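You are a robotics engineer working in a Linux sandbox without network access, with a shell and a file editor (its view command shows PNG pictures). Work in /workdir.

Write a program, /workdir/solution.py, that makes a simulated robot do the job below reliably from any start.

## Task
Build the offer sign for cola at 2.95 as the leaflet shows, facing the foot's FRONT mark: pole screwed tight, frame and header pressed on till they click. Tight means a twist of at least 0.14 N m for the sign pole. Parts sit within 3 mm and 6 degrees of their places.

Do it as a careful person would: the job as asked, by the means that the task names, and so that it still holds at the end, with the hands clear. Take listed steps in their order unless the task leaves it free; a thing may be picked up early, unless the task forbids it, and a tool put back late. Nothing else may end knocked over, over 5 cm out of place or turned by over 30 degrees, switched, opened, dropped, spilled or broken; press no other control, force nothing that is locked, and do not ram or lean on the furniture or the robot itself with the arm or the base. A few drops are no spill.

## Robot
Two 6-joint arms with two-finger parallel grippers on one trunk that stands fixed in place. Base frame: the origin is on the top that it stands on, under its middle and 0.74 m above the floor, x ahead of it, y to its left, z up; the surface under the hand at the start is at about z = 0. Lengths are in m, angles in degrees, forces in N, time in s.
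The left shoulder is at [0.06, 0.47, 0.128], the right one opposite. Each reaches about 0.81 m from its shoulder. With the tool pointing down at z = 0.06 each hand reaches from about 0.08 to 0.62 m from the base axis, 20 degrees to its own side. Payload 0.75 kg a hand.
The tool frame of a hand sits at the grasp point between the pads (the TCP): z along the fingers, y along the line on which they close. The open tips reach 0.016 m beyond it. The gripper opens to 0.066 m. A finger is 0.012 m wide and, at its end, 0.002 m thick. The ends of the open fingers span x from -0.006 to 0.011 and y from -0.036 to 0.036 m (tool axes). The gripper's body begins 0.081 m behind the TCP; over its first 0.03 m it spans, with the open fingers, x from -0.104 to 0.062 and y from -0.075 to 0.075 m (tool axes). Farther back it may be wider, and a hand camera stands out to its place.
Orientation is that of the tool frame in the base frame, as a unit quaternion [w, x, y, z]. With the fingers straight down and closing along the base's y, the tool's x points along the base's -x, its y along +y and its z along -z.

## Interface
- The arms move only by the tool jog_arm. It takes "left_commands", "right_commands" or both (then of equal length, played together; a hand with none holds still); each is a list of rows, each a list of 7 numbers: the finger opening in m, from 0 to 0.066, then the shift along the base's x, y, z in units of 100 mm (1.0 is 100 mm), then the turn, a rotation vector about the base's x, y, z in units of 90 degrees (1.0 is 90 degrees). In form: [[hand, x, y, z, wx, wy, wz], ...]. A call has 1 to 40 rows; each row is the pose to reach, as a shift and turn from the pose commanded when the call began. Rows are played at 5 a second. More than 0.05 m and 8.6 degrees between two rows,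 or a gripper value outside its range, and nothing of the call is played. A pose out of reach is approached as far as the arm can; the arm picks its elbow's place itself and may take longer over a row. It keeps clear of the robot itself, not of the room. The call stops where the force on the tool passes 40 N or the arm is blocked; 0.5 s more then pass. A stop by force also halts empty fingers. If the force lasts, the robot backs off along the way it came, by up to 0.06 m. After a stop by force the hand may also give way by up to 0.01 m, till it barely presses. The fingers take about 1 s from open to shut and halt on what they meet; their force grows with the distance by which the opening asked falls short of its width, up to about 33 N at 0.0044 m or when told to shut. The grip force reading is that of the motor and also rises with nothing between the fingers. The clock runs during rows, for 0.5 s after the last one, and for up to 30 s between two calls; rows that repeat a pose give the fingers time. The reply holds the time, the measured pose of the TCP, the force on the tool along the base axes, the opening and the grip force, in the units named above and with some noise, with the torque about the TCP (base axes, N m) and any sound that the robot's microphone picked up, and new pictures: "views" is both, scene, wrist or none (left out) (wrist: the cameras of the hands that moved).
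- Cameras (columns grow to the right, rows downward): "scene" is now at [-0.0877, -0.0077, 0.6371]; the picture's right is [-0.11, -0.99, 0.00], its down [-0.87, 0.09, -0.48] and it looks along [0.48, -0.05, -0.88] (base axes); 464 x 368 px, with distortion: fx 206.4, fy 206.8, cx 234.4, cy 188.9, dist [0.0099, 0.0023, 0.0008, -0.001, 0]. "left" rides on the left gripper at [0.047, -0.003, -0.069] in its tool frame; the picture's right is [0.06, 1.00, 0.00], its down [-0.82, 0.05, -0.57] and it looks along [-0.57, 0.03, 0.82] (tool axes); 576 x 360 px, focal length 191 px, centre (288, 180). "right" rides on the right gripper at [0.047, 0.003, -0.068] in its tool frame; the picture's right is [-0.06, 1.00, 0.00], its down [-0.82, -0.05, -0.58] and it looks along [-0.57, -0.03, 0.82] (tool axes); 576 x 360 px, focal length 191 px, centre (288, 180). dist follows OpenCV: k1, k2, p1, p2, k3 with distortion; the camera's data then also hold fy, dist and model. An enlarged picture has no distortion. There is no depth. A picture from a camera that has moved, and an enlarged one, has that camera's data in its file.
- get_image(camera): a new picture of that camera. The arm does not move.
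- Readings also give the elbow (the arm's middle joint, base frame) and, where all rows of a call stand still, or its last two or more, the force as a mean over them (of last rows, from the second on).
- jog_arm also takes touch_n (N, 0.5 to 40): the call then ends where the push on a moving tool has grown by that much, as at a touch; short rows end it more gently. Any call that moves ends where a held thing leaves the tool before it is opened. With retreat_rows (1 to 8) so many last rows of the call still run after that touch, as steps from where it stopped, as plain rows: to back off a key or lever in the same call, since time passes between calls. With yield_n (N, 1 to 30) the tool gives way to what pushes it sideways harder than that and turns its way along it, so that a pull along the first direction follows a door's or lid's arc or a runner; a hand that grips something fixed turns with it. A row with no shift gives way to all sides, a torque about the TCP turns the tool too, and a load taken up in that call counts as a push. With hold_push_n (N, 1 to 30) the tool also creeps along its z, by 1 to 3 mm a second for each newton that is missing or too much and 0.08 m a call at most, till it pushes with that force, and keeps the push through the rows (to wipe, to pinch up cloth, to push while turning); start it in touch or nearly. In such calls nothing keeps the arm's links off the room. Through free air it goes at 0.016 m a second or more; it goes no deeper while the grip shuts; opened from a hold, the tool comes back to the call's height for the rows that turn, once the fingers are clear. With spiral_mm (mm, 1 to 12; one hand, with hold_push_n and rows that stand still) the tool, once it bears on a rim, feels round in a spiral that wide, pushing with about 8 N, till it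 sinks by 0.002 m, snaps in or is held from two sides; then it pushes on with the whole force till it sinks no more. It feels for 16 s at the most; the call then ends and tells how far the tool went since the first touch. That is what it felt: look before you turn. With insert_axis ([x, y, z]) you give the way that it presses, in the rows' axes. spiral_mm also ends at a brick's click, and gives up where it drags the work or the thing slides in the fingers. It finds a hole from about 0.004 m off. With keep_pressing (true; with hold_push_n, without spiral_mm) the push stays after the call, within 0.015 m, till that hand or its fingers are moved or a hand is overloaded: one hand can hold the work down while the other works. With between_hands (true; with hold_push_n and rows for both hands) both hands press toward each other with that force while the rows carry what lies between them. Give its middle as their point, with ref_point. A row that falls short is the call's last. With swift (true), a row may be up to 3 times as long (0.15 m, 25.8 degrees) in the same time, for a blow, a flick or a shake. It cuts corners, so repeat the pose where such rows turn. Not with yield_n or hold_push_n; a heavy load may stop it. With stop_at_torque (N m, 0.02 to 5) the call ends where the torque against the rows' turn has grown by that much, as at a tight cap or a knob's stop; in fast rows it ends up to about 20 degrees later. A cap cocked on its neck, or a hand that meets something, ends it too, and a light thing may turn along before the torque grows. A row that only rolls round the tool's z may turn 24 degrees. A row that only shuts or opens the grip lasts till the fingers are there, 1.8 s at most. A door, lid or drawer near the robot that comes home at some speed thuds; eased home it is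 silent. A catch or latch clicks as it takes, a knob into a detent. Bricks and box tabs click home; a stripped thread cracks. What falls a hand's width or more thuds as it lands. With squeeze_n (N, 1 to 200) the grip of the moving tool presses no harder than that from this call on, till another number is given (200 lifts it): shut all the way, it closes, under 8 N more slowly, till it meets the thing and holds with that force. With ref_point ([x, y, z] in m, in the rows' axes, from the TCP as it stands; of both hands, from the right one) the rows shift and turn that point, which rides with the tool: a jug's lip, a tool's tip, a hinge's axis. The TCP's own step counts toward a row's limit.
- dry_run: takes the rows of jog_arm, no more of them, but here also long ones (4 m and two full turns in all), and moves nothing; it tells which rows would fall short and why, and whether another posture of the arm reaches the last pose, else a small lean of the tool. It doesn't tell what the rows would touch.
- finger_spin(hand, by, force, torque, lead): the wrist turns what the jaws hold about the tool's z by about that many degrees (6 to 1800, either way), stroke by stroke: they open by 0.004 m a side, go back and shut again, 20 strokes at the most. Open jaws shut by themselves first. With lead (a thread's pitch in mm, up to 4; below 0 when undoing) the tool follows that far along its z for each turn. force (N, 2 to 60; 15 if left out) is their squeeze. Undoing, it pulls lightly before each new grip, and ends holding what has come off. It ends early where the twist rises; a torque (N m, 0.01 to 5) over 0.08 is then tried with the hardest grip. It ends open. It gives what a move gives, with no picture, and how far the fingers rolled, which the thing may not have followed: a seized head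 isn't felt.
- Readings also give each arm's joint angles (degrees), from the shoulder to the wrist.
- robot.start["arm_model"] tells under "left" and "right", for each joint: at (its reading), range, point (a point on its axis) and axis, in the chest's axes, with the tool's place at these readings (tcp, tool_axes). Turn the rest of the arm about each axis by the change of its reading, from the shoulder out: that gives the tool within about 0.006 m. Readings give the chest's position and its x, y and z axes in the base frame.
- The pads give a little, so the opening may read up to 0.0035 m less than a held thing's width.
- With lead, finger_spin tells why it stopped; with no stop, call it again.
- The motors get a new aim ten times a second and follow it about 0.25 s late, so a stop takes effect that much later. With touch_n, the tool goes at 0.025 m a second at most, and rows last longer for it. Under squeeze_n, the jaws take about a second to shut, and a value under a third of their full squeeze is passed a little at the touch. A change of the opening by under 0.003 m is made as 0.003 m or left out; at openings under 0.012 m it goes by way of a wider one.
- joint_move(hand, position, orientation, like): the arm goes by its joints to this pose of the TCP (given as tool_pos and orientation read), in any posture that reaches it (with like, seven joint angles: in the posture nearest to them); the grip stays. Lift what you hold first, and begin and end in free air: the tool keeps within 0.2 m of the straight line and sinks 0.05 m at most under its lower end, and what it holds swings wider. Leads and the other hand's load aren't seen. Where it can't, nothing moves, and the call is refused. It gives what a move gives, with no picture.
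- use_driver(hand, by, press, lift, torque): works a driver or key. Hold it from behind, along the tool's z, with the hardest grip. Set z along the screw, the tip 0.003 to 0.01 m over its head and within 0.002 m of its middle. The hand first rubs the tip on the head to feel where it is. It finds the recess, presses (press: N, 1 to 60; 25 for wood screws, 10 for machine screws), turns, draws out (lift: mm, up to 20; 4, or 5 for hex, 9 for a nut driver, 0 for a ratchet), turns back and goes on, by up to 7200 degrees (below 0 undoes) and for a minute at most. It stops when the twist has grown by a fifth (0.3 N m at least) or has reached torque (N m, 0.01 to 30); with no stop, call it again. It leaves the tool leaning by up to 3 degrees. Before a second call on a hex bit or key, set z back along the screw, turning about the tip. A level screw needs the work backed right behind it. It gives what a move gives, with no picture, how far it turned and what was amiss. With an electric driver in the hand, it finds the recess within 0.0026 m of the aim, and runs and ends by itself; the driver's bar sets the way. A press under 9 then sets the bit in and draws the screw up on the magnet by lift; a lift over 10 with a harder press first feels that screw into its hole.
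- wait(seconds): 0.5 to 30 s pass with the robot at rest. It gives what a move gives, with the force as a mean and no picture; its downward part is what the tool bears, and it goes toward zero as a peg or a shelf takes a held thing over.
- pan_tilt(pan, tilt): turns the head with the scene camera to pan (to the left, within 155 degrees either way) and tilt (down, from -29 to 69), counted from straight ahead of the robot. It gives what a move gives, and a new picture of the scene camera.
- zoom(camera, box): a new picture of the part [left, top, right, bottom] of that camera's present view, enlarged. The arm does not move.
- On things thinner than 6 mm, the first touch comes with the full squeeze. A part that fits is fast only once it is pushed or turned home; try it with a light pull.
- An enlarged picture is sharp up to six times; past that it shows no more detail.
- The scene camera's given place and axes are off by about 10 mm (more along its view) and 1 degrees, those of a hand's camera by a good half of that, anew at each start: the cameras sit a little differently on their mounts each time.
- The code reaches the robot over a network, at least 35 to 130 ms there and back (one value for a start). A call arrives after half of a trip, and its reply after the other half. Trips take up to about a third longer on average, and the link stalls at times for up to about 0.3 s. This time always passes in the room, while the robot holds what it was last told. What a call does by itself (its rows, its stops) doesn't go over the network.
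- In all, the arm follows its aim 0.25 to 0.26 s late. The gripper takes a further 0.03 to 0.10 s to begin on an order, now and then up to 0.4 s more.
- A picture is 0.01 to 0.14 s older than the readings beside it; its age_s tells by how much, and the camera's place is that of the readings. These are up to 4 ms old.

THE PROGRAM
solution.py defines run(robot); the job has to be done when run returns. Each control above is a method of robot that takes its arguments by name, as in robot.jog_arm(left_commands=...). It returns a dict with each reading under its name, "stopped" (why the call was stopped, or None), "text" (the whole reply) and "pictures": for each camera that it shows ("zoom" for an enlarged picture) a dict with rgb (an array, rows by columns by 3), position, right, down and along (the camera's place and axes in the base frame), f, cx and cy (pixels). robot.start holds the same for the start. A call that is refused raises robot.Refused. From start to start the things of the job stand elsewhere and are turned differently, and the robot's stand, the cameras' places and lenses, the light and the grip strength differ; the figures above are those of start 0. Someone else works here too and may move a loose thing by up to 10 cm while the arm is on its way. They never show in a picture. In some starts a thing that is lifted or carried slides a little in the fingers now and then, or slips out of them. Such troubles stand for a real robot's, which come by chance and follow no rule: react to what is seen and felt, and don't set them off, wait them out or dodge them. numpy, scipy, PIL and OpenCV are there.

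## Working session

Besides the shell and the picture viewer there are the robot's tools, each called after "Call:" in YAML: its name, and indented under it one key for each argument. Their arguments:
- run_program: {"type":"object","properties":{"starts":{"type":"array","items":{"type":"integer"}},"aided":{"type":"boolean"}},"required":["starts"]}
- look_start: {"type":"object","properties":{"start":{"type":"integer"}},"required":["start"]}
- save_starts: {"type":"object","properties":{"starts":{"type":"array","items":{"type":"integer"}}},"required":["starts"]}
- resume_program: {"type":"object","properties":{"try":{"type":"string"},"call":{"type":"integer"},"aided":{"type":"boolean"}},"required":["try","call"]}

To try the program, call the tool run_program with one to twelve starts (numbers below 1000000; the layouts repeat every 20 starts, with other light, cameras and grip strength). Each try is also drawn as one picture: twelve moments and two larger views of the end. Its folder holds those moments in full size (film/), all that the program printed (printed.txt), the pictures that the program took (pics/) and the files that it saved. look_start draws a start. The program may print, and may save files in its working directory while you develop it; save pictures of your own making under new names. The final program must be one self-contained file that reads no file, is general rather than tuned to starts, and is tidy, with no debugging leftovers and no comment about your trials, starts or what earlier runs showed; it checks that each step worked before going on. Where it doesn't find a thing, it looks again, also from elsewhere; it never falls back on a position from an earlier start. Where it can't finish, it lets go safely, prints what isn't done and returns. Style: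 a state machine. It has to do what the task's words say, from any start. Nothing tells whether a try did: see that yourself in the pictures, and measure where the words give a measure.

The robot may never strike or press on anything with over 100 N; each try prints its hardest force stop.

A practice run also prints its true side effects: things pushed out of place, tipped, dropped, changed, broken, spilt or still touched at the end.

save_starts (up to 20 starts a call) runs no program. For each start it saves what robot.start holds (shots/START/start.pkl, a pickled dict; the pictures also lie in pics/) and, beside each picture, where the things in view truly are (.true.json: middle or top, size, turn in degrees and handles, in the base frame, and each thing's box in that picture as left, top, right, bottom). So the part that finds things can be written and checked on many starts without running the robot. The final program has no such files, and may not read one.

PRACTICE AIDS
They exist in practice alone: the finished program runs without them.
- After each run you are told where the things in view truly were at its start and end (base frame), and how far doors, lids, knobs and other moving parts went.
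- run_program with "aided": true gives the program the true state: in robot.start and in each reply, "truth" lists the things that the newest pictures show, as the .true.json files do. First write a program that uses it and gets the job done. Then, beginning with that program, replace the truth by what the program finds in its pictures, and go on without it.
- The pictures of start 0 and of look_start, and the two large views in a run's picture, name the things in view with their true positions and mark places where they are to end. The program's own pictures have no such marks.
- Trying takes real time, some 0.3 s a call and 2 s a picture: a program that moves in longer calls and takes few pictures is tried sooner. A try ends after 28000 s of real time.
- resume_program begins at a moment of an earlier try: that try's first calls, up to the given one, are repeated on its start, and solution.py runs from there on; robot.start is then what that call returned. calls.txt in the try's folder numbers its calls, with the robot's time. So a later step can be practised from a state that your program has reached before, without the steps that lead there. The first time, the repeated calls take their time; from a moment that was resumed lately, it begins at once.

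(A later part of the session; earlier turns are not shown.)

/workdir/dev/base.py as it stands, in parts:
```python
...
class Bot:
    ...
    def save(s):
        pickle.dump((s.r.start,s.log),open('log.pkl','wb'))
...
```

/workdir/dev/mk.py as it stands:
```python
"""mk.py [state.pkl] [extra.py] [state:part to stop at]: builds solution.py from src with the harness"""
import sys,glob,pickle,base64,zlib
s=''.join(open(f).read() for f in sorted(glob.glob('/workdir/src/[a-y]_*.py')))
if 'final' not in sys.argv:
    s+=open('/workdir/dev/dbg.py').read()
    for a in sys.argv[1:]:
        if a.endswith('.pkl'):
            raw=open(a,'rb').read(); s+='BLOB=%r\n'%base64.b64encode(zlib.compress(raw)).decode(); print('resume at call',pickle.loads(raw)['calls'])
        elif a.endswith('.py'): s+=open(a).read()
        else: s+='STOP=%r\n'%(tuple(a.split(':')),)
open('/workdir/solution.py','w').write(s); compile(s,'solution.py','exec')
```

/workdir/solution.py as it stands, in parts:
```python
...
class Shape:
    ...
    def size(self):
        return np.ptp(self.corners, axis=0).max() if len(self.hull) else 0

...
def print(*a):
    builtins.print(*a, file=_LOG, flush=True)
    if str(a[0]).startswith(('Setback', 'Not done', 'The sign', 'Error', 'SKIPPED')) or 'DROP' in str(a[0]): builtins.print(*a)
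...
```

Call:
run_program:
  starts: [220,221,222,223,224,225,226,227,228,229,316,329]
  aided: false

```text
start 220: the program ran to its end; ended at 1150 s after 610 calls; force stops 0; side effects: none; picture: runs/059_start220/film.png
truly, at the start (base frame, m): sign foot middle [0.262, -0.074, 0.016], turned 81.0 degrees; cola tile middle [0.312, -0.307, 0.043], turned -126.0 degrees; number two tile middle [0.214, -0.35, 0.043], turned -126.0 degrees; number nine tile middle [0.182, -0.3, 0.043], turned -126.0 degrees; number five tile middle [0.274, -0.265, 0.043], turned -126.0 degrees; sign pole middle [0.2, 0.124, 0.013], turned 146.0 degrees; price frame middle [0.327, 0.174, 0.008], turned -105.0 degrees; sign header middle [0.423, 0.104, 0.008], turned 91.0 degrees; tea tile middle [0.265, -0.372, 0.043], turned -126.0 degrees; number seven tile middle [0.244, -0.307, 0.043], turned -126.0 degrees; number three tile middle [0.216, -0.251, 0.043], turned -126.0 degrees; tile holder middle [0.244, -0.307, 0.011], turned -126.0 degrees; leaflet middle [0.615, -0.093, 0.133], turned -96.0 degrees
truly, at the end (base frame, m): sign foot middle [0.261, -0.076, 0.016], turned 81.0 degrees; cola tile middle [0.252, -0.135, 0.131], turned 81.0 degrees; number two tile middle [0.26, -0.081, 0.131], turned 81.0 degrees; number nine tile middle [0.266, -0.038, 0.131], turned 81.0 degrees; number five tile middle [0.273, 0.0, 0.131], turned 81.0 degrees; sign pole middle [0.261, -0.076, 0.055], turned 66.0 degrees; price frame middle [0.261, -0.076, 0.123], turned 81.0 degrees; sign header middle [0.261, -0.076, 0.176], turned 81.0 degrees; tea tile middle [0.26, -0.378, 0.043], turned -126.0 degrees; number seven tile middle [0.238, -0.314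, 0.043], turned -126.0 degrees; tile holder middle [0.238, -0.314, 0.011], turned -126.0 degrees; number three tile middle [0.211, -0.258, 0.043], turned -126.0 degrees
The sign is built.

start 221: the program ran to its end; ended at 1163 s after 657 calls; force stops 0; side effects: none; picture: runs/059_start221/film.png
truly, at the start (base frame, m): sign foot middle [0.175, 0.051, 0.016], turned 173.0 degrees; cola tile middle [0.235, -0.106, 0.043], turned -69.0 degrees; number two tile middle [0.217, -0.211, 0.043], turned -69.0 degrees; number nine tile middle [0.157, -0.21, 0.043], turned -69.0 degrees; number five tile middle [0.18, -0.114, 0.043], turned -69.0 degrees; sign pole middle [0.16, 0.184, 0.013], turned 30.0 degrees; price frame middle [0.257, 0.246, 0.042], turned -78.0 degrees; sign header middle [0.369, 0.277, 0.019], turned -84.0 degrees; tea tile middle [0.264, -0.181, 0.043], turned -69.0 degrees; number seven tile middle [0.198, -0.163, 0.043], turned -69.0 degrees; leaflet middle [0.527, -0.028, 0.133], turned -84.0 degrees; tile holder middle [0.198, -0.163, 0.011], turned -69.0 degrees; number three tile middle [0.136, -0.154, 0.043], turned -69.0 degrees
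truly, at the end (base frame, m): sign foot middle [0.173, 0.057, 0.016], turned 171.0 degrees; cola tile middle [0.233, 0.047, 0.131], turned 171.0 degrees; number two tile middle [0.178, 0.056, 0.131], turned 171.0 degrees; number nine tile middle [0.134, 0.063, 0.131], turned 171.0 degrees; number five tile middle [0.097, 0.069, 0.131], turned 171.0 degrees; sign pole middle [0.173, 0.057, 0.055], turned 137.0 degrees; price frame middle [0.173, 0.057, 0.123], turned 171.0 degrees; sign header middle [0.173, 0.057, 0.176], turned 171.0 degrees; tea tile middle [0.263, -0.177, 0.043], turned -69.0 degrees; number seven tile middle [0.198, -0.159, 0.043], turned -69.0 degrees; tile holder middle [0.198, -0.159, 0.011], turned -69.0 degrees; number three tile middle [0.136, -0.15, 0.043], turned -69.0 degrees
Setback in mount: the nine cannot be put in as it is held.
The sign is built.

start 222: the program ran to its end; ended at 994 s after 554 calls; force stops 0; side effects: none; picture: runs/059_start222/film.png
truly, at the start (base frame, m): sign foot middle [0.125, 0.043, 0.016], turned 82.0 degrees; cola tile middle [0.313, -0.221, 0.043], turned -87.0 degrees; number two tile middle [0.263, -0.316, 0.043], turned -87.0 degrees; number nine tile middle [0.207, -0.297, 0.043], turned -87.0 degrees; number five tile middle [0.258, -0.212, 0.043], turned -87.0 degrees; sign pole middle [0.162, 0.198, 0.013], turned 3.0 degrees; price frame middle [0.246, 0.249, 0.042], turned -97.0 degrees; sign header middle [0.368, 0.247, 0.019], turned -97.0 degrees; leaflet middle [0.54, 0.053, 0.133], turned -91.0 degrees; number seven tile middle [0.26, -0.264, 0.043], turned -87.0 degrees; number three tile middle [0.204, -0.237, 0.043], turned -87.0 degrees;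 tea tile middle [0.317, -0.301, 0.043], turned -87.0 degrees; tile holder middle [0.26, -0.264, 0.011], turned -87.0 degrees
truly, at the end (base frame, m): sign foot middle [0.123, 0.05, 0.016], turned 79.0 degrees; cola tile middle [0.112, -0.009, 0.131], turned 79.0 degrees; number two tile middle [0.123, 0.044, 0.131], turned 79.0 degrees; number nine tile middle [0.131, 0.088, 0.131], turned 79.0 degrees; number five tile middle [0.138, 0.126, 0.131], turned 79.0 degrees; sign pole middle [0.123, 0.05, 0.055], turned 76.0 degrees; price frame middle [0.123, 0.05, 0.123], turned 79.0 degrees; sign header middle [0.123, 0.05, 0.176], turned 79.0 degrees; tea tile middle [0.313, -0.309, 0.043], turned -87.0 degrees; number seven tile middle [0.256, -0.272, 0.043], turned -87.0 degrees; tile holder middle [0.256, -0.272, 0.011], turned -87.0 degrees; number three tile middle [0.2, -0.245, 0.043], turned -87.0 degrees
The sign is built.

start 223: the program ran to its end; ended at 857 s after 547 calls; force stops 0; side effects: none; picture: runs/059_start223/film.png
truly, at the start (base frame, m): sign foot middle [0.263, -0.104, 0.016], turned -92.0 degrees; cola tile middle [0.373, -0.271, 0.043], turned -66.0 degrees; number two tile middle [0.359, -0.377, 0.043], turned -66.0 degrees; number nine tile middle [0.3, -0.379, 0.043], turned -66.0 degrees; number five tile middle [0.318, -0.282, 0.043], turned -66.0 degrees; sign pole middle [0.118, -0.047, 0.013], turned 48.0 degrees; price frame middle [0.275, 0.15, 0.042], turned -90.0 degrees; sign header middle [0.407, 0.133, 0.008], turned -100.0 degrees; number seven tile middle [0.338, -0.33, 0.043], turned -66.0 degrees; number three tile middle [0.276, -0.324, 0.043], turned -66.0 degrees; tea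 tile middle [0.405, -0.344, 0.043], turned -66.0 degrees; tile holder middle [0.338, -0.33, 0.011], turned -66.0 degrees; leaflet middle [0.595, -0.153, 0.133], turned -90.0 degrees
truly, at the end (base frame, m): sign foot middle [0.263, -0.104, 0.016], turned -92.0 degrees; cola tile middle [0.265, -0.044, 0.131], turned -93.0 degrees; number two tile middle [0.263, -0.099, 0.131], turned -93.0 degrees; number nine tile middle [0.261, -0.143, 0.131], turned -93.0 degrees; number five tile middle [0.259, -0.181, 0.131], turned -93.0 degrees; sign pole middle [0.263, -0.104, 0.055], turned 149.0 degrees; price frame middle [0.263, -0.104, 0.123], turned -93.0 degrees; sign header middle [0.263, -0.104, 0.176], turned -93.0 degrees; number seven tile middle [0.327, -0.334, 0.043], turned -66.0 degrees; tea tile middle [0.394, -0.348, 0.043], turned -66.0 degrees; number three tile middle [0.264, -0.329, 0.043], turned -66.0 degrees; tile holder middle [0.329, -0.333, 0.011], turned -66.0 degrees; leaflet middle [0.595, -0.153, 0.133], turned -90.0 degrees
The sign is built.

start 224: the program ran to its end; ended at 895 s after 526 calls; force stops 0; side effects: none; picture: runs/059_start224/film.png
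truly, at the start (base frame, m): sign foot middle [0.222, 0.062, 0.016], turned -104.0 degrees; cola tile middle [0.258, -0.166, 0.043], turned -66.0 degrees; number two tile middle [0.246, -0.273, 0.043], turned -66.0 degrees; number nine tile middle [0.187, -0.275, 0.043], turned -66.0 degrees; number five tile middle [0.203, -0.178, 0.043], turned -66.0 degrees; sign pole middle [0.189, 0.22, 0.013], turned -60.0 degrees; price frame middle [0.302, 0.277, 0.042], turned -84.0 degrees; sign header middle [0.384, 0.297, 0.019], turned -73.0 degrees; tea tile middle [0.291, -0.239, 0.043], turned -66.0 degrees; number seven tile middle [0.225, -0.225, 0.043], turned -66.0 degrees; tile holder middle [0.225, -0.225, 0.011], turned -66.0 degrees; number three tile middle [0.162, -0.221, 0.043], turned -66.0 degrees; leaflet middle [0.567, 0.152, 0.133], turned -97.0 degrees
truly, at the end (base frame, m): sign foot middle [0.216, 0.069, 0.016], turned -107.0 degrees; cola tile middle [0.234, 0.126, 0.131], turned -107.0 degrees; number two tile middle [0.218, 0.073, 0.131], turned -107.0 degrees; number nine tile middle [0.204, 0.032, 0.131], turned -107.0 degrees; number five tile middle [0.193, -0.005, 0.131], turned -107.0 degrees; sign pole middle [0.216, 0.069, 0.055], turned 159.0 degrees; price frame middle [0.216, 0.069, 0.123], turned -107.0 degrees; sign header middle [0.216, 0.069, 0.176], turned -108.0 degrees; tea tile middle [0.281, -0.247, 0.043], turned -66.0 degrees; number seven tile middle [0.215, -0.233, 0.043], turned -66.0 degrees; tile holder middle [0.216, -0.232, 0.011], turned -66.0 degrees; number three tile middle [0.152, -0.228, 0.043], turned -66.0 degrees; leaflet middle [0.567, 0.152, 0.133], turned -97.0 degrees
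The sign is built.

start 225: the program ran to its end; ended at 1021 s after 578 calls; force stops 0; side effects: none; picture: runs/059_start225/film.png
truly, at the start (base frame, m): sign foot middle [0.357, 0.014, 0.016], turned -72.0 degrees; cola tile middle [0.407, -0.184, 0.043], turned -89.0 degrees; number two tile middle [0.354, -0.277, 0.043], turned -89.0 degrees; number nine tile middle [0.298, -0.256, 0.043], turned -89.0 degrees; number five tile middle [0.352, -0.173, 0.043], turned -89.0 degrees; sign pole middle [0.371, 0.165, 0.013], turned -76.0 degrees; price frame middle [0.251, 0.253, 0.042], turned -85.0 degrees; sign header middle [0.374, 0.347, 0.019], turned -74.0 degrees; number three tile middle [0.297, -0.196, 0.043], turned -89.0 degrees; number seven tile middle [0.353, -0.225, 0.043], turned -89.0 degrees; tea tile middle [0.408, -0.264, 0.043], turned -89.0 degrees; tile holder middle [0.353, -0.225, 0.011], turned -89.0 degrees; leaflet middle [0.666, -0.049, 0.133], turned -98.0 degrees
truly, at the end (base frame, m): sign foot middle [0.348, 0.023, 0.016], turned -75.0 degrees; cola tile middle [0.333, 0.082, 0.131], turned -75.0 degrees; number two tile middle [0.347, 0.028, 0.131], turned -75.0 degrees; number nine tile middle [0.358, -0.014, 0.131], turned -75.0 degrees; number five tile middle [0.368, -0.051, 0.131], turned -75.0 degrees; sign pole middle [0.348, 0.023, 0.055], turned -164.0 degrees; price frame middle [0.348, 0.023, 0.123], turned -75.0 degrees; sign header middle [0.348, 0.023, 0.176], turned -75.0 degrees; tea tile middle [0.396, -0.269, 0.043], turned -89.0 degrees; number seven tile middle [0.342, -0.23, 0.043], turned -89.0 degrees; tile holder middle [0.342, -0.23, 0.011], turned -89.0 degrees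; number three tile middle [0.287, -0.2, 0.043], turned -89.0 degrees
The sign is built.

start 226: the program ran to its end; ended at 1114 s after 627 calls; force stops 0; side effects: none; picture: runs/059_start226/film.png
truly, at the start (base frame, m): sign foot middle [0.19, -0.124, 0.016], turned -175.0 degrees; cola tile middle [0.339, -0.341, 0.043], turned -111.0 degrees; number two tile middle [0.255, -0.408, 0.043], turned -111.0 degrees; number nine tile middle [0.212, -0.368, 0.043], turned -111.0 degrees; number five tile middle [0.292, -0.311, 0.043], turned -111.0 degrees; sign pole middle [0.165, 0.037, 0.013], turned -152.0 degrees; price frame middle [0.358, 0.174, 0.042], turned -82.0 degrees; sign header middle [0.481, 0.058, 0.008], turned 73.0 degrees; number seven tile middle [0.274, -0.359, 0.043], turned -111.0 degrees; tea tile middle [0.311, -0.416, 0.043], turned -111.0 degrees; number three tile middle [0.233, -0.311, 0.043], turned -111.0 degrees; tile holder middle [0.274, -0.359, 0.011], turned -111.0 degrees
truly, at the end (base frame, m): sign foot middle [0.189, -0.127, 0.016], turned -176.0 degrees; cola tile middle [0.249, -0.122, 0.131], turned -175.0 degrees; number two tile middle [0.194, -0.127, 0.131], turned -175.0 degrees; number nine tile middle [0.15, -0.13, 0.131], turned -175.0 degrees; number five tile middle [0.112, -0.133, 0.131], turned -175.0 degrees; sign pole middle [0.189, -0.127, 0.055], turned 14.0 degrees; price frame middle [0.189, -0.127, 0.123], turned -175.0 degrees; sign header middle [0.189, -0.127, 0.176], turned -175.0 degrees; tea tile middle [0.301, -0.421, 0.043], turned -111.0 degrees; number seven tile middle [0.264, -0.364, 0.043], turned -111.0 degrees; tile holder middle [0.264, -0.364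, 0.011], turned -111.0 degrees; number three tile middle [0.224, -0.316, 0.043], turned -111.0 degrees
The sign is built.

start 227: the program ran to its end; ended at 1074 s after 583 calls; force stops 0; side effects: none; picture: runs/059_start227/film.png
truly, at the start (base frame, m): sign foot middle [0.322, -0.061, 0.016], turned 36.0 degrees; cola tile middle [0.459, -0.259, 0.043], turned -110.0 degrees; number two tile middle [0.375, -0.326, 0.043], turned -110.0 degrees; number nine tile middle [0.331, -0.286, 0.043], turned -110.0 degrees; number five tile middle [0.412, -0.228, 0.043], turned -110.0 degrees; sign pole middle [0.203, 0.084, 0.013], turned -136.0 degrees; price frame middle [0.325, 0.2, 0.042], turned -90.0 degrees; sign header middle [0.418, 0.182, 0.008], turned -67.0 degrees; number three tile middle [0.352, -0.23, 0.043], turned -110.0 degrees; number seven tile middle [0.393, -0.277, 0.043], turned -110.0 degrees; tea tile middle [0.431, -0.334, 0.043], turned -110.0 degrees; tile holder middle [0.393, -0.277, 0.011], turned -110.0 degrees; leaflet middle [0.654, -0.041, 0.133], turned -91.0 degrees
truly, at the end (base frame, m): sign foot middle [0.322, -0.061, 0.016], turned 36.0 degrees; cola tile middle [0.273, -0.095, 0.131], turned 36.0 degrees; number two tile middle [0.317, -0.064, 0.131], turned 36.0 degrees; number nine tile middle [0.353, -0.038, 0.131], turned 36.0 degrees; number five tile middle [0.384, -0.016, 0.131], turned 36.0 degrees; sign pole middle [0.322, -0.061, 0.055], turned -135.0 degrees; price frame middle [0.322, -0.061, 0.123], turned 36.0 degrees; sign header middle [0.322, -0.061, 0.176], turned 35.0 degrees; tea tile middle [0.425, -0.338, 0.043], turned -111.0 degrees; number seven tile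 middle [0.387, -0.282, 0.043], turned -111.0 degrees; tile holder middle [0.387, -0.282, 0.011], turned -111.0 degrees; number three tile middle [0.346, -0.234, 0.043], turned -111.0 degrees
The sign is built.

start 228: the program ran to its end; ended at 1020 s after 571 calls; force stops 0; side effects: none; picture: runs/059_start228/film.png
truly, at the start (base frame, m): sign foot middle [0.232, -0.095, 0.016], turned 167.0 degrees; cola tile middle [0.409, -0.353, 0.043], turned -108.0 degrees; number two tile middle [0.328, -0.423, 0.043], turned -108.0 degrees; number nine tile middle [0.283, -0.385, 0.043], turned -108.0 degrees; number five tile middle [0.361, -0.324, 0.043], turned -108.0 degrees; sign pole middle [0.175, 0.049, 0.013], turned -95.0 degrees; price frame middle [0.325, 0.1, 0.042], turned -90.0 degrees; sign header middle [0.446, 0.075, 0.008], turned 68.0 degrees; number three tile middle [0.302, -0.328, 0.043], turned -108.0 degrees; number seven tile middle [0.344, -0.373, 0.043], turned -108.0 degrees; tea tile middle [0.384, -0.429, 0.043], turned -108.0 degrees; tile holder middle [0.344, -0.373, 0.011], turned -108.0 degrees; leaflet middle [0.627, -0.068, 0.133], turned -88.0 degrees
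truly, at the end (base frame, m): sign foot middle [0.231, -0.097, 0.016], turned 167.0 degrees; cola tile middle [0.29, -0.109, 0.131], turned 168.0 degrees; number two tile middle [0.236, -0.097, 0.131], turned 168.0 degrees; number nine tile middle [0.193, -0.089, 0.131], turned 168.0 degrees; number five tile middle [0.155, -0.08, 0.131], turned 168.0 degrees; price frame middle [0.231, -0.097, 0.123], turned 168.0 degrees; sign header middle [0.231, -0.097, 0.176], turned 167.0 degrees; tea tile middle [0.375, -0.431, 0.043], turned -108.0 degrees; number seven tile middle [0.336, -0.376, 0.043], turned -108.0 degrees; number three tile middle [0.293, -0.331, 0.043], turned -108.0 degrees; tile holder middle [0.336, -0.376, 0.011], turned -108.0 degrees
The sign is built.

start 229: the program ran to its end; ended at 1168 s after 541 calls; force stops 0; side effects: none; picture: runs/059_start229/film.png
truly, at the start (base frame, m): sign foot middle [0.197, 0.038, 0.016], turned -38.0 degrees; cola tile middle [0.292, -0.175, 0.043], turned -82.0 degrees; number two tile middle [0.25, -0.273, 0.043], turned -82.0 degrees; number nine tile middle [0.193, -0.259, 0.043], turned -82.0 degrees; number five tile middle [0.236, -0.17, 0.043], turned -82.0 degrees; sign pole middle [0.115, 0.242, 0.013], turned 101.0 degrees; price frame middle [0.313, 0.302, 0.042], turned -92.0 degrees; sign header middle [0.362, 0.243, 0.019], turned -87.0 degrees; leaflet middle [0.499, 0.119, 0.133], turned -92.0 degrees; number seven tile middle [0.243, -0.222, 0.043], turned -82.0 degrees; tea tile middle [0.303, -0.254, 0.043], turned -82.0 degrees; number three tile middle [0.184, -0.2, 0.043], turned -82.0 degrees; tile holder middle [0.243, -0.222, 0.011], turned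 -82.0 degrees
truly, at the end (base frame, m): sign foot middle [0.193, 0.047, 0.016], turned -42.0 degrees; cola tile middle [0.147, 0.087, 0.131], turned -41.0 degrees; number two tile middle [0.302, -0.175, 0.05], turned -91.0 degrees; number nine tile middle [0.188, -0.26, 0.043], turned -83.0 degrees; number five tile middle [0.233, -0.172, 0.043], turned -83.0 degrees; sign pole middle [0.193, 0.047, 0.055], turned 143.0 degrees; price frame middle [0.193, 0.047, 0.123], turned -41.0 degrees; sign header middle [0.362, 0.243, 0.019], turned -87.0 degrees; tea tile middle [0.298, -0.257, 0.043], turned -83.0 degrees; number seven tile middle [0.239, -0.224, 0.043], turned -83.0 degrees; tile holder middle [0.239, -0.224, 0.011], turned -83.0 degrees; number three tile middle [0.181, -0.201, 0.043], turned -83.0 degrees; leaflet middle [0.499, 0.119, 0.133], turned -92.0 degrees
Setback in mount: the cola cannot be put in as it is held.
Setback in mount: the right arm has lost its load.
Setback in pick: the two is not where it was.
Setback in pick: the two is not where it was.
Setback in pick: the two is not where it was.
Setback in pick: the two is not where it was.
Setback in pick: the two is not where it was.
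Not done: two, nine, five, header.

start 316: the program ran to its end; ended at 1430 s after 770 calls; force stops 1, the hardest at 40 N; side effects: none; picture: runs/059_start316/film.png
truly, at the start (base frame, m): sign foot middle [0.192, 0.052, 0.016], turned 172.0 degrees; cola tile middle [0.253, -0.165, 0.043], turned -105.0 degrees; number two tile middle [0.176, -0.239, 0.043], turned -105.0 degrees; number nine tile middle [0.129, -0.203, 0.043], turned -105.0 degrees; number five tile middle [0.203, -0.138, 0.043], turned -105.0 degrees; sign pole middle [0.146, 0.218, 0.037], turned -110.0 degrees; price frame middle [0.281, 0.244, 0.008], turned -103.0 degrees; sign header middle [0.399, 0.277, 0.008], turned 82.0 degrees; tea tile middle [0.232, -0.242, 0.043], turned -105.0 degrees; number seven tile middle [0.19, -0.189, 0.043], turned -105.0 degrees; number three tile middle [0.145, -0.145, 0.043], turned -105.0 degrees; tile holder middle [0.19, -0.189, 0.011], turned -105.0 degrees; leaflet middle [0.582, 0.145, 0.133], turned -93.0 degrees
truly, at the end (base frame, m): sign foot middle [0.174, 0.067, 0.016], turned 163.0 degrees; cola tile middle [0.231, 0.049, 0.131], turned 163.0 degrees; number two tile middle [0.178, 0.065, 0.131], turned 163.0 degrees; number nine tile middle [0.136, 0.079, 0.131], turned 163.0 degrees; number five tile middle [0.099, 0.09, 0.131], turned 163.0 degrees; sign pole middle [0.174, 0.067, 0.055], turned 72.0 degrees; price frame middle [0.174, 0.067, 0.123], turned 162.0 degrees; sign header middle [0.174, 0.067, 0.176], turned 163.0 degrees; tea tile middle [0.232, -0.24, 0.043], turned -105.0 degrees; number seven tile middle [0.189, -0.188, 0.043], turned -105.0 degrees; tile holder middle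 [0.189, -0.188, 0.011], turned -105.0 degrees; leaflet middle [0.582, 0.145, 0.133], turned -93.0 degrees; number three tile middle [0.144, -0.144, 0.043], turned -105.0 degrees
Setback in pick: the two is not where it was.
The sign is built.

start 329: the program ran to its end; ended at 1340 s after 732 calls; force stops 0; side effects: none; picture: runs/059_start329/film.png
truly, at the start (base frame, m): sign foot middle [0.197, 0.038, 0.016], turned -38.0 degrees; cola tile middle [0.292, -0.175, 0.043], turned -82.0 degrees; number two tile middle [0.25, -0.273, 0.043], turned -82.0 degrees; number nine tile middle [0.193, -0.259, 0.043], turned -82.0 degrees; number five tile middle [0.236, -0.17, 0.043], turned -82.0 degrees; sign pole middle [0.115, 0.242, 0.013], turned 101.0 degrees; price frame middle [0.313, 0.302, 0.042], turned -92.0 degrees; sign header middle [0.362, 0.243, 0.019], turned -87.0 degrees; leaflet middle [0.499, 0.119, 0.133], turned -92.0 degrees; number seven tile middle [0.243, -0.222, 0.043], turned -82.0 degrees; tea tile middle [0.303, -0.254, 0.043], turned -82.0 degrees; number three tile middle [0.184, -0.2, 0.043], turned -82.0 degrees; tile holder middle [0.243, -0.222, 0.011], turned -82.0 degrees
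truly, at the end (base frame, m): sign foot middle [0.194, 0.047, 0.016], turned -41.0 degrees; cola tile middle [0.148, 0.086, 0.131], turned -41.0 degrees; number two tile middle [0.19, 0.051, 0.131], turned -41.0 degrees; number nine tile middle [0.224, 0.022, 0.131], turned -41.0 degrees; number five tile middle [0.253, -0.003, 0.131], turned -41.0 degrees; sign pole middle [0.194, 0.047, 0.055], turned 168.0 degrees; price frame middle [0.194, 0.047, 0.123], turned -41.0 degrees; sign header middle [0.194, 0.047, 0.176], turned -40.0 degrees; tea tile middle [0.296, -0.259, 0.043], turned -82.0 degrees; number seven tile middle [0.237, -0.226, 0.043], turned -83.0 degrees; tile holder middle [0.237, -0.226, 0.011], turned -83.0 degrees; number three tile middle [0.179, -0.203, 0.043], turned -83.0 degrees; leaflet middle [0.499, 0.119, 0.133], turned -92.0 degrees
Setback in mount: the right arm has lost its load.
The sign is built.
```

```bash
cd /workdir && grep -n "lost its load" -B8 -A75 runs/059_start229/log.txt | grep -v "q 0.00\|sees \(foot\|holder\|frame\|header\)" | cut -c1-190 | head -60; python3 dev/sum.py 059_start316 | cut -c1-700; ls runs/059_start229/rum*jpg
```

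```text
249-      there? False [ -3.6  -1.1 -25.5   0.8  -0.6  -0.1]
250-    #416 arrive right: [-0.9 -0.9  0.1  0.3 -0.6  0.2]
251-    #418 right sees two: q 0.63 off [ 0.3 -0.5  0.1  0.1 -0.   0.1] chi 0 
252-      there? True [-0.9 -1.3  0.6  0.2 -0.5  0.2]
253-    #420 right shut on 3.0 force 32.9
254-    #423 right sees two: q 0.60 off [ 0.2 -1.1  1.2  0.5  0.   0.2] chi 1 
255-== mount two #423 t=769.8 cpu=87 right pad [ 0.5  0.  59.8] z [-0.5  0.  -0.9] x [-0.9  0.   0.5] open 24
256-    #424 jog_arm t=773.1 stopped=stopped in row 9 (right hand): the held thing left the tool; the commanded pose is now the measured one | heard: thud
257:Setback in mount: the right arm has lost its load.
258-== recover two #424 t=773.1 cpu=87 
259-== survey two #427 t=778.9 cpu=87 
260-    #428 changes at [ 249.9 -210.2  123.8]
276-    #433 examined two by scene: best 0.66 flipped 0.66 elsewhere 0.58 on None mid [ 342.3 -190.8   11. ] z [-0.9  0.5  0.2] y [0.3 0.2 0.9] cpu 119
277-    #433 scene sees two: q 0.66 off [ 0.5 -0.2 -0.5 -0.2 -0.2  0. ] chi 0 
278-== pick two #433 t=778.9 cpu=120 right pad [ 0.   4.5 33. ] z [ 0.  -1.  -0.3] x [ 0.  -0.3  1. ] open 52
282-    #436 examined two by right: best 0.41 flipped 0.40 elsewhere 0.00 on None mid [ 313.1 -205.8   19.2] z [ 0.4 -0.9 -0. ] y [0.9 0.3 0.3] cpu 124
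283-Setback in pick: the two is not where it was.
284-== recover two #436 t=816.4 cpu=124 
285-== survey two #438 t=824.4 cpu=124 
286-    #439 changes at [ 269.3 -213.7  139.6]
290-    #442 examined two by right: best 0.47 flipped 0.37 elsewhere 0.02 on None mid [ 305.  -153.4   36.7] z [ 0.5  0.8 -0.1] y [-0.8  0.5 -0.1] cpu 130
294-    #446 examined two by left: best 0.19 flipped 0.18 elsewhere 0.00 on None mid [ 325.2 -166.5   16.9] z [-0.3  1.  -0. ] y [-1.  -0.3  0. ] cpu 135
298-    #449 examined two by left: best 0.25 flipped 0.24 elsewhere 0.00 on None mid [214.   45.8  48. ] z [-0.  0. -1.] y [ 0.7  0.7 -0. ] cpu 140
302-    #453 examined two by right: best 0.20 flipped 0.19 elsewhere 0.00 on None mid [150.   25.4  40.6] z [-0.5  0.3  0.8] y [-0.1 -1.   0.3] cpu 144
306-    #456 examined two by right: best 0.36 flipped 0.36 elsewhere 0.01 on None mid [ 309.3 -160.1   38.9] z [-0.6 -0.7  0.4] y [ 0.8 -0.6  0.1] cpu 151
310-    #460 examined two by left: best 0.63 flipped 0.62 elsewhere 0.11 on None mid [ 311.8 -175.3   52.6] z [ 0.1 -0.   1. ] y [ 1.   0.1 -0.1] cpu 160
311-    #460 left sees two: q 0.62 off [ 0.4 -0.4 -0.9  0.5  0.8 -1. ] chi 0 
312-== pick two #461 t=906.8 cpu=161 right pad [ 0.  0. 60.] z [-0.5  0.  -0.9] x [-0.9  0.   0.5] open 24
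316-    #464 examined two by right: best 0.68 flipped 0.58 elsewhere 0.00 on None mid [ 301.5 -184.2   53.4] z [ 0.1 -0.1  1. ] y [ 1.   0.1 -0.1] cpu 164
317-    #464 right sees two: q 0.53 off [-6.9 -4.7 -1.   5.7 -1.3 -2.7] chi 10 
318-    #465 right reads two: False turned [0. 0. 0.]
319-    #468 right sees two: q 0.50 off [-3.2 -4.  -0.4  3.3  0.3  0.1] chi 8 
320-      there? False [ -1.1   1.1 -30.4  -0.6  -0.5   0.6]
321-    #471 arrive right: [-1.9 -0.7 -0.6] [-1.9  1.3 -0.1] [-0.7 -1.   0.4 -0.2 -0.2 -0.2]
322-    #473 right sees two: q 0.43 off [-0.5 -1.7 -2.1  1.1  0.1 -0.1] chi 1 REJECTED
323-Setback in pick: the two is not where it was.
324-== recover two #473 t=928.8 cpu=165 
325-== survey two #477 t=935.9 cpu=165 
326-    #478 changes at [ 257.8 -219.9  128.5] [ 147.7 -154.4   11.9]
===== 059_start316 arrivals 48 tries 156 of 7: 6 
 pole#25l p0:z-0.3/4N p-3:z-0.4/5N {#135 jog_arm t=270.4 stopped=stopped in row 7 (left hand): the force on the tool passed its limit at 40 N (the} <#137 l:foot q1.00 [-16 5.1 0 -0.3 0.9 -6 ] > 
 frame#168l HO <#197 r:frame q0.88 [-1.6 0.2 1.4 -1 -0.8 -0.2] SLID1 from q 0.46> <#201 r:frame q0.87 [-2.7 0.4 1.7 -1.6 -2.5 -0.7] SLID1 from q 0.07> <#205 r:frame q0.89 [-2.6 0.7 1.7 -1.4 -2.4 -0.7] SLID1 from q 0.12> HO <#217 r:frame q0.72 [2.6 1.9 -2.4 0.1 -0.6 -1 ] SLID1 from q 0.49> p-6:z0.4/12N snap p-12:z0.5/18N 
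 cola#286l HO HO p0:z-1.4/2N p-3:z0.3/9N 
 two#407l {Setback in pick: the two is not where it was.} RECOVER#414 
 two#419l HO HO p0:z-0.2/2N p-3:z0.1/3N 
 nine#535l p0:z0.2/-0N p-3:z0.1/13N 
 five#605l p0:z2.2/2N p-3:z2.7/10N 
 header#675l HO HO snap p-6:z0.4/15N t=1418.1 {The sign is built.}
runs/059_start229/rum_433_scene_two.jpg
runs/059_start229/rum_436_right_two.jpg
runs/059_start229/rum_442_right_two.jpg
runs/059_start229/rum_446_left_two.jpg
runs/059_start229/rum_449_left_two.jpg
runs/059_start229/rum_453_right_two.jpg
runs/059_start229/rum_456_right_two.jpg
runs/059_start229/rum_460_left_two.jpg
runs/059_start229/rum_464_right_two.jpg
runs/059_start229/rum_483_scene_two.jpg
runs/059_start229/rum_486_right_two.jpg
runs/059_start229/rum_494_right_two.jpg
runs/059_start229/rum_498_left_two.jpg
runs/059_start229/rum_501_left_two.jpg
runs/059_start229/rum_505_right_two.jpg
runs/059_start229/rum_508_right_two.jpg
runs/059_start229/rum_512_left_two.jpg
runs/059_start229/rum_516_right_two.jpg
runs/059_start229/rum_520_left_two.jpg
runs/059_start229/rum_524_right_two.jpg
runs/059_start229/rum_536_scene_two.jpg
runs/059_start229/rum_539_right_two.jpg
```

```bash
cd /workdir && python3 dev/mk.py final && cp solution.py dev/final_B.py && python3 - <<'E'
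from PIL import Image
R='/workdir/runs/059_start229/'
fs=('rum_433_scene_two.jpg','rum_442_right_two.jpg','rum_460_left_two.jpg','rum_464_right_two.jpg')
ims=[Image.open(R+f) for f in fs]
print([i.size for i in ims])
W=Image.new('RGB',(1400,900))
i=ims[0]; n=i.size[0]//464
W.paste(i.crop((0,0,928,368)).resize((1135,450)).crop((0,0,700,450)),(0,0))
for k,i in enumerate(ims[1:]): W.paste(i.resize((700,438)),[(700,0),(0,455),(700,455)][k])
W.save('/workdir/pics/m.png')
E
sed -n '/#478/,$p' runs/059_start229/log.txt | grep "examined\|Setback\|== pick" | cut -c1-170; grep -n "#135 jog" -B8 -A12 runs/059_start316/log.txt | cut -c1-260
```

```text
[(2320, 374), (576, 360), (576, 360), (576, 360)]
    #483 examined two by scene: best 0.63 flipped 0.61 elsewhere 0.07 on None mid [ 329.6 -183.3   34. ] z [ 0. -0.  1.] y [-1.  0.  0.] cpu 199
== pick two #483 t=935.9 cpu=200 right pad [ 0.  0. 60.] z [-0.5  0.  -0.9] x [ 0.9  0.  -0.5] open 24
    #486 examined two by right: best 0.39 flipped 0.32 elsewhere 0.00 on None mid [ 325.  -179.1   32.8] z [ 0.2 -0.   1. ] y [-1.  -0.1  0.2] cpu 205
Setback in pick: the two is not where it was.
    #494 examined two by right: best 0.45 flipped 0.45 elsewhere 0.07 on None mid [ 311.4 -158.1   40.4] z [-0.7 -0.7  0. ] y [ 0.7 -0.7  0.2] cpu 211
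    #498 examined two by left: best 0.24 flipped 0.24 elsewhere 0.00 on None mid [ 325.  -147.1   34.6] z [ 0.2 -0.   1. ] y [-0.9 -0.4  0.2] cpu 217
    #501 examined two by left: best 0.19 flipped 0.19 elsewhere 0.00 on None mid [219.8  61.   47.2] z [-0. -0. -1.] y [-0.1  1.   0. ] cpu 221
    #505 examined two by right: best 0.15 flipped 0.12 elsewhere 0.00 on None mid [213.4  43.   47.4] z [ 0. -0.  1.] y [-0.6  0.8  0. ] cpu 225
    #508 examined two by right: best 0.13 flipped 0.09 elsewhere 0.00 on None mid [  32.6 -269.6   35.6] z [0.1 0.  1. ] y [-1.  -0.1  0.1] cpu 228
    #512 examined two by left: best 0.06 flipped 0.06 elsewhere 0.00 on None mid [  18.8 -251.5   15.4] z [-0.2  1.  -0. ] y [1.  0.2 0. ] cpu 232
    #516 examined two by right: best 0.50 flipped 0.50 elsewhere 0.02 on None mid [ 315.8 -156.    37. ] z [-0.6 -0.8  0.2] y [ 0.8 -0.6 -0.1] cpu 239
    #520 examined two by left: best 0.65 flipped 0.62 elsewhere 0.10 on None mid [ 349.5 -201.4   32.3] z [ 0. -0.  1.] y [-0.8  0.6  0. ] cpu 247
== pick two #521 t=1097.9 cpu=249 right pad [ 0.  0. 60.] z [ 0.  0. -1.] x [-1.  0.  0.] open 24
    #524 examined two by right: best 0.26 flipped 0.26 elsewhere 0.00 on None mid [ 337.4 -164.6    3.2] z [-0. -1.  0.] y [-0.  0.  1.] cpu 253
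Setback in pick: the two is not where it was.
    #536 examined two by scene: best 0.63 flipped 0.59 elsewhere 0.61 on None mid [ 311.6 -174.1   17.4] z [-0.8  0.4  0.4] y [-0.5 -0.2 -0.8] cpu 295
== pick two #536 t=1111.0 cpu=296 right pad [ 0.  -4.5 33. ] z [ 0.   1.  -0.3] x [0.  0.3 1. ] open 52
    #539 examined two by right: best 0.49 flipped 0.49 elsewhere 0.00 on None mid [ 305.2 -179.1   35.6] z [-0.3  0.9  0. ] y [ 0.9  0.3 -0.1] cpu 300
Setback in pick: the two is not where it was.
59-    #119 left sees foot: q 0.98 off [-0.3  0.8  0.1 -0.  -0.1 -0.5] chi 0 
60-    #120 arrive left: [-0.7  0.5  1.6  0.1  0.2 -0.2]
61-    #121 left shut on 27.5 force 18.3
62-    #123 rolled 300 torque [0.02, -0.1, 0.07] width 0.0275
63-    #128 left sees foot: q 0.98 off [-1.6  5.1 -0.2  0.2  0.  -2.1] chi 5 
64-    #130 arrive left: [ 0.8 -0.4  2.9] [-0.7 -0.7  0.4 -0.1 -0.2 -0.1]
65-    #131 left shut on 27.5 force 17.8
66-    #133 rolled 299 torque [0.5, 0.13, 0.29] width 0.0088
67:    #135 jog_arm t=270.4 stopped=stopped in row 7 (left hand): the force on the tool passed its limit at 40 N (the readings are from after the stop); the commanded pose is now the measured one | 
68-    #137 left sees foot: q 1.00 off [-16.    5.1  -0.   -0.3   0.9  -6. ] chi 38 
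69-    #143 arrive left: [ 0.2 -2.   1.3] [-1.1 -2.   1. ] [ 0.9 -1.2 -0.2] [ 0.3 -0.2  1.4 -0.1  0.2  0. ]
70-    #144 left shut on 28.2 force 17.9
71-    #145 jog_arm t=305.9 stopped=stopped in row 8 (left hand): the torque grew by the amount asked; the commanded pose is now the measured one | 
72-    #145 rolled 76 torque [-0.18, -0.03, -0.28] width 0.0275
73-    #149 left sees foot: q 0.96 off [ 0.2  1.   0.4 -0.7 -0.8 -0.1] chi 3 
74-    #153 arrive left: [ 2.6 -0.6 -1.4] [ 1.5 -0.2  0.5] [ 1.7  1.8 -1.5] [-0.4 -0.7  1.2  0.2  0.  -0.5]
75-    #154 left shut on 28.2 force 31.0
76-    #155 jog_arm t=325.1 stopped=stopped in row 6 (left hand): the torque grew by the amount asked; the commanded pose is now the measured one | 
77-    #155 rolled 5 torque [0.0, 0.21, -0.12] width 0.0282
78-== check pole #157 t=328.9 cpu=43 
79-    #162 left sees foot: q 0.95 off [ 0.3  0.1  0.7 -0.1 -0.1  0.1] chi 0 
```

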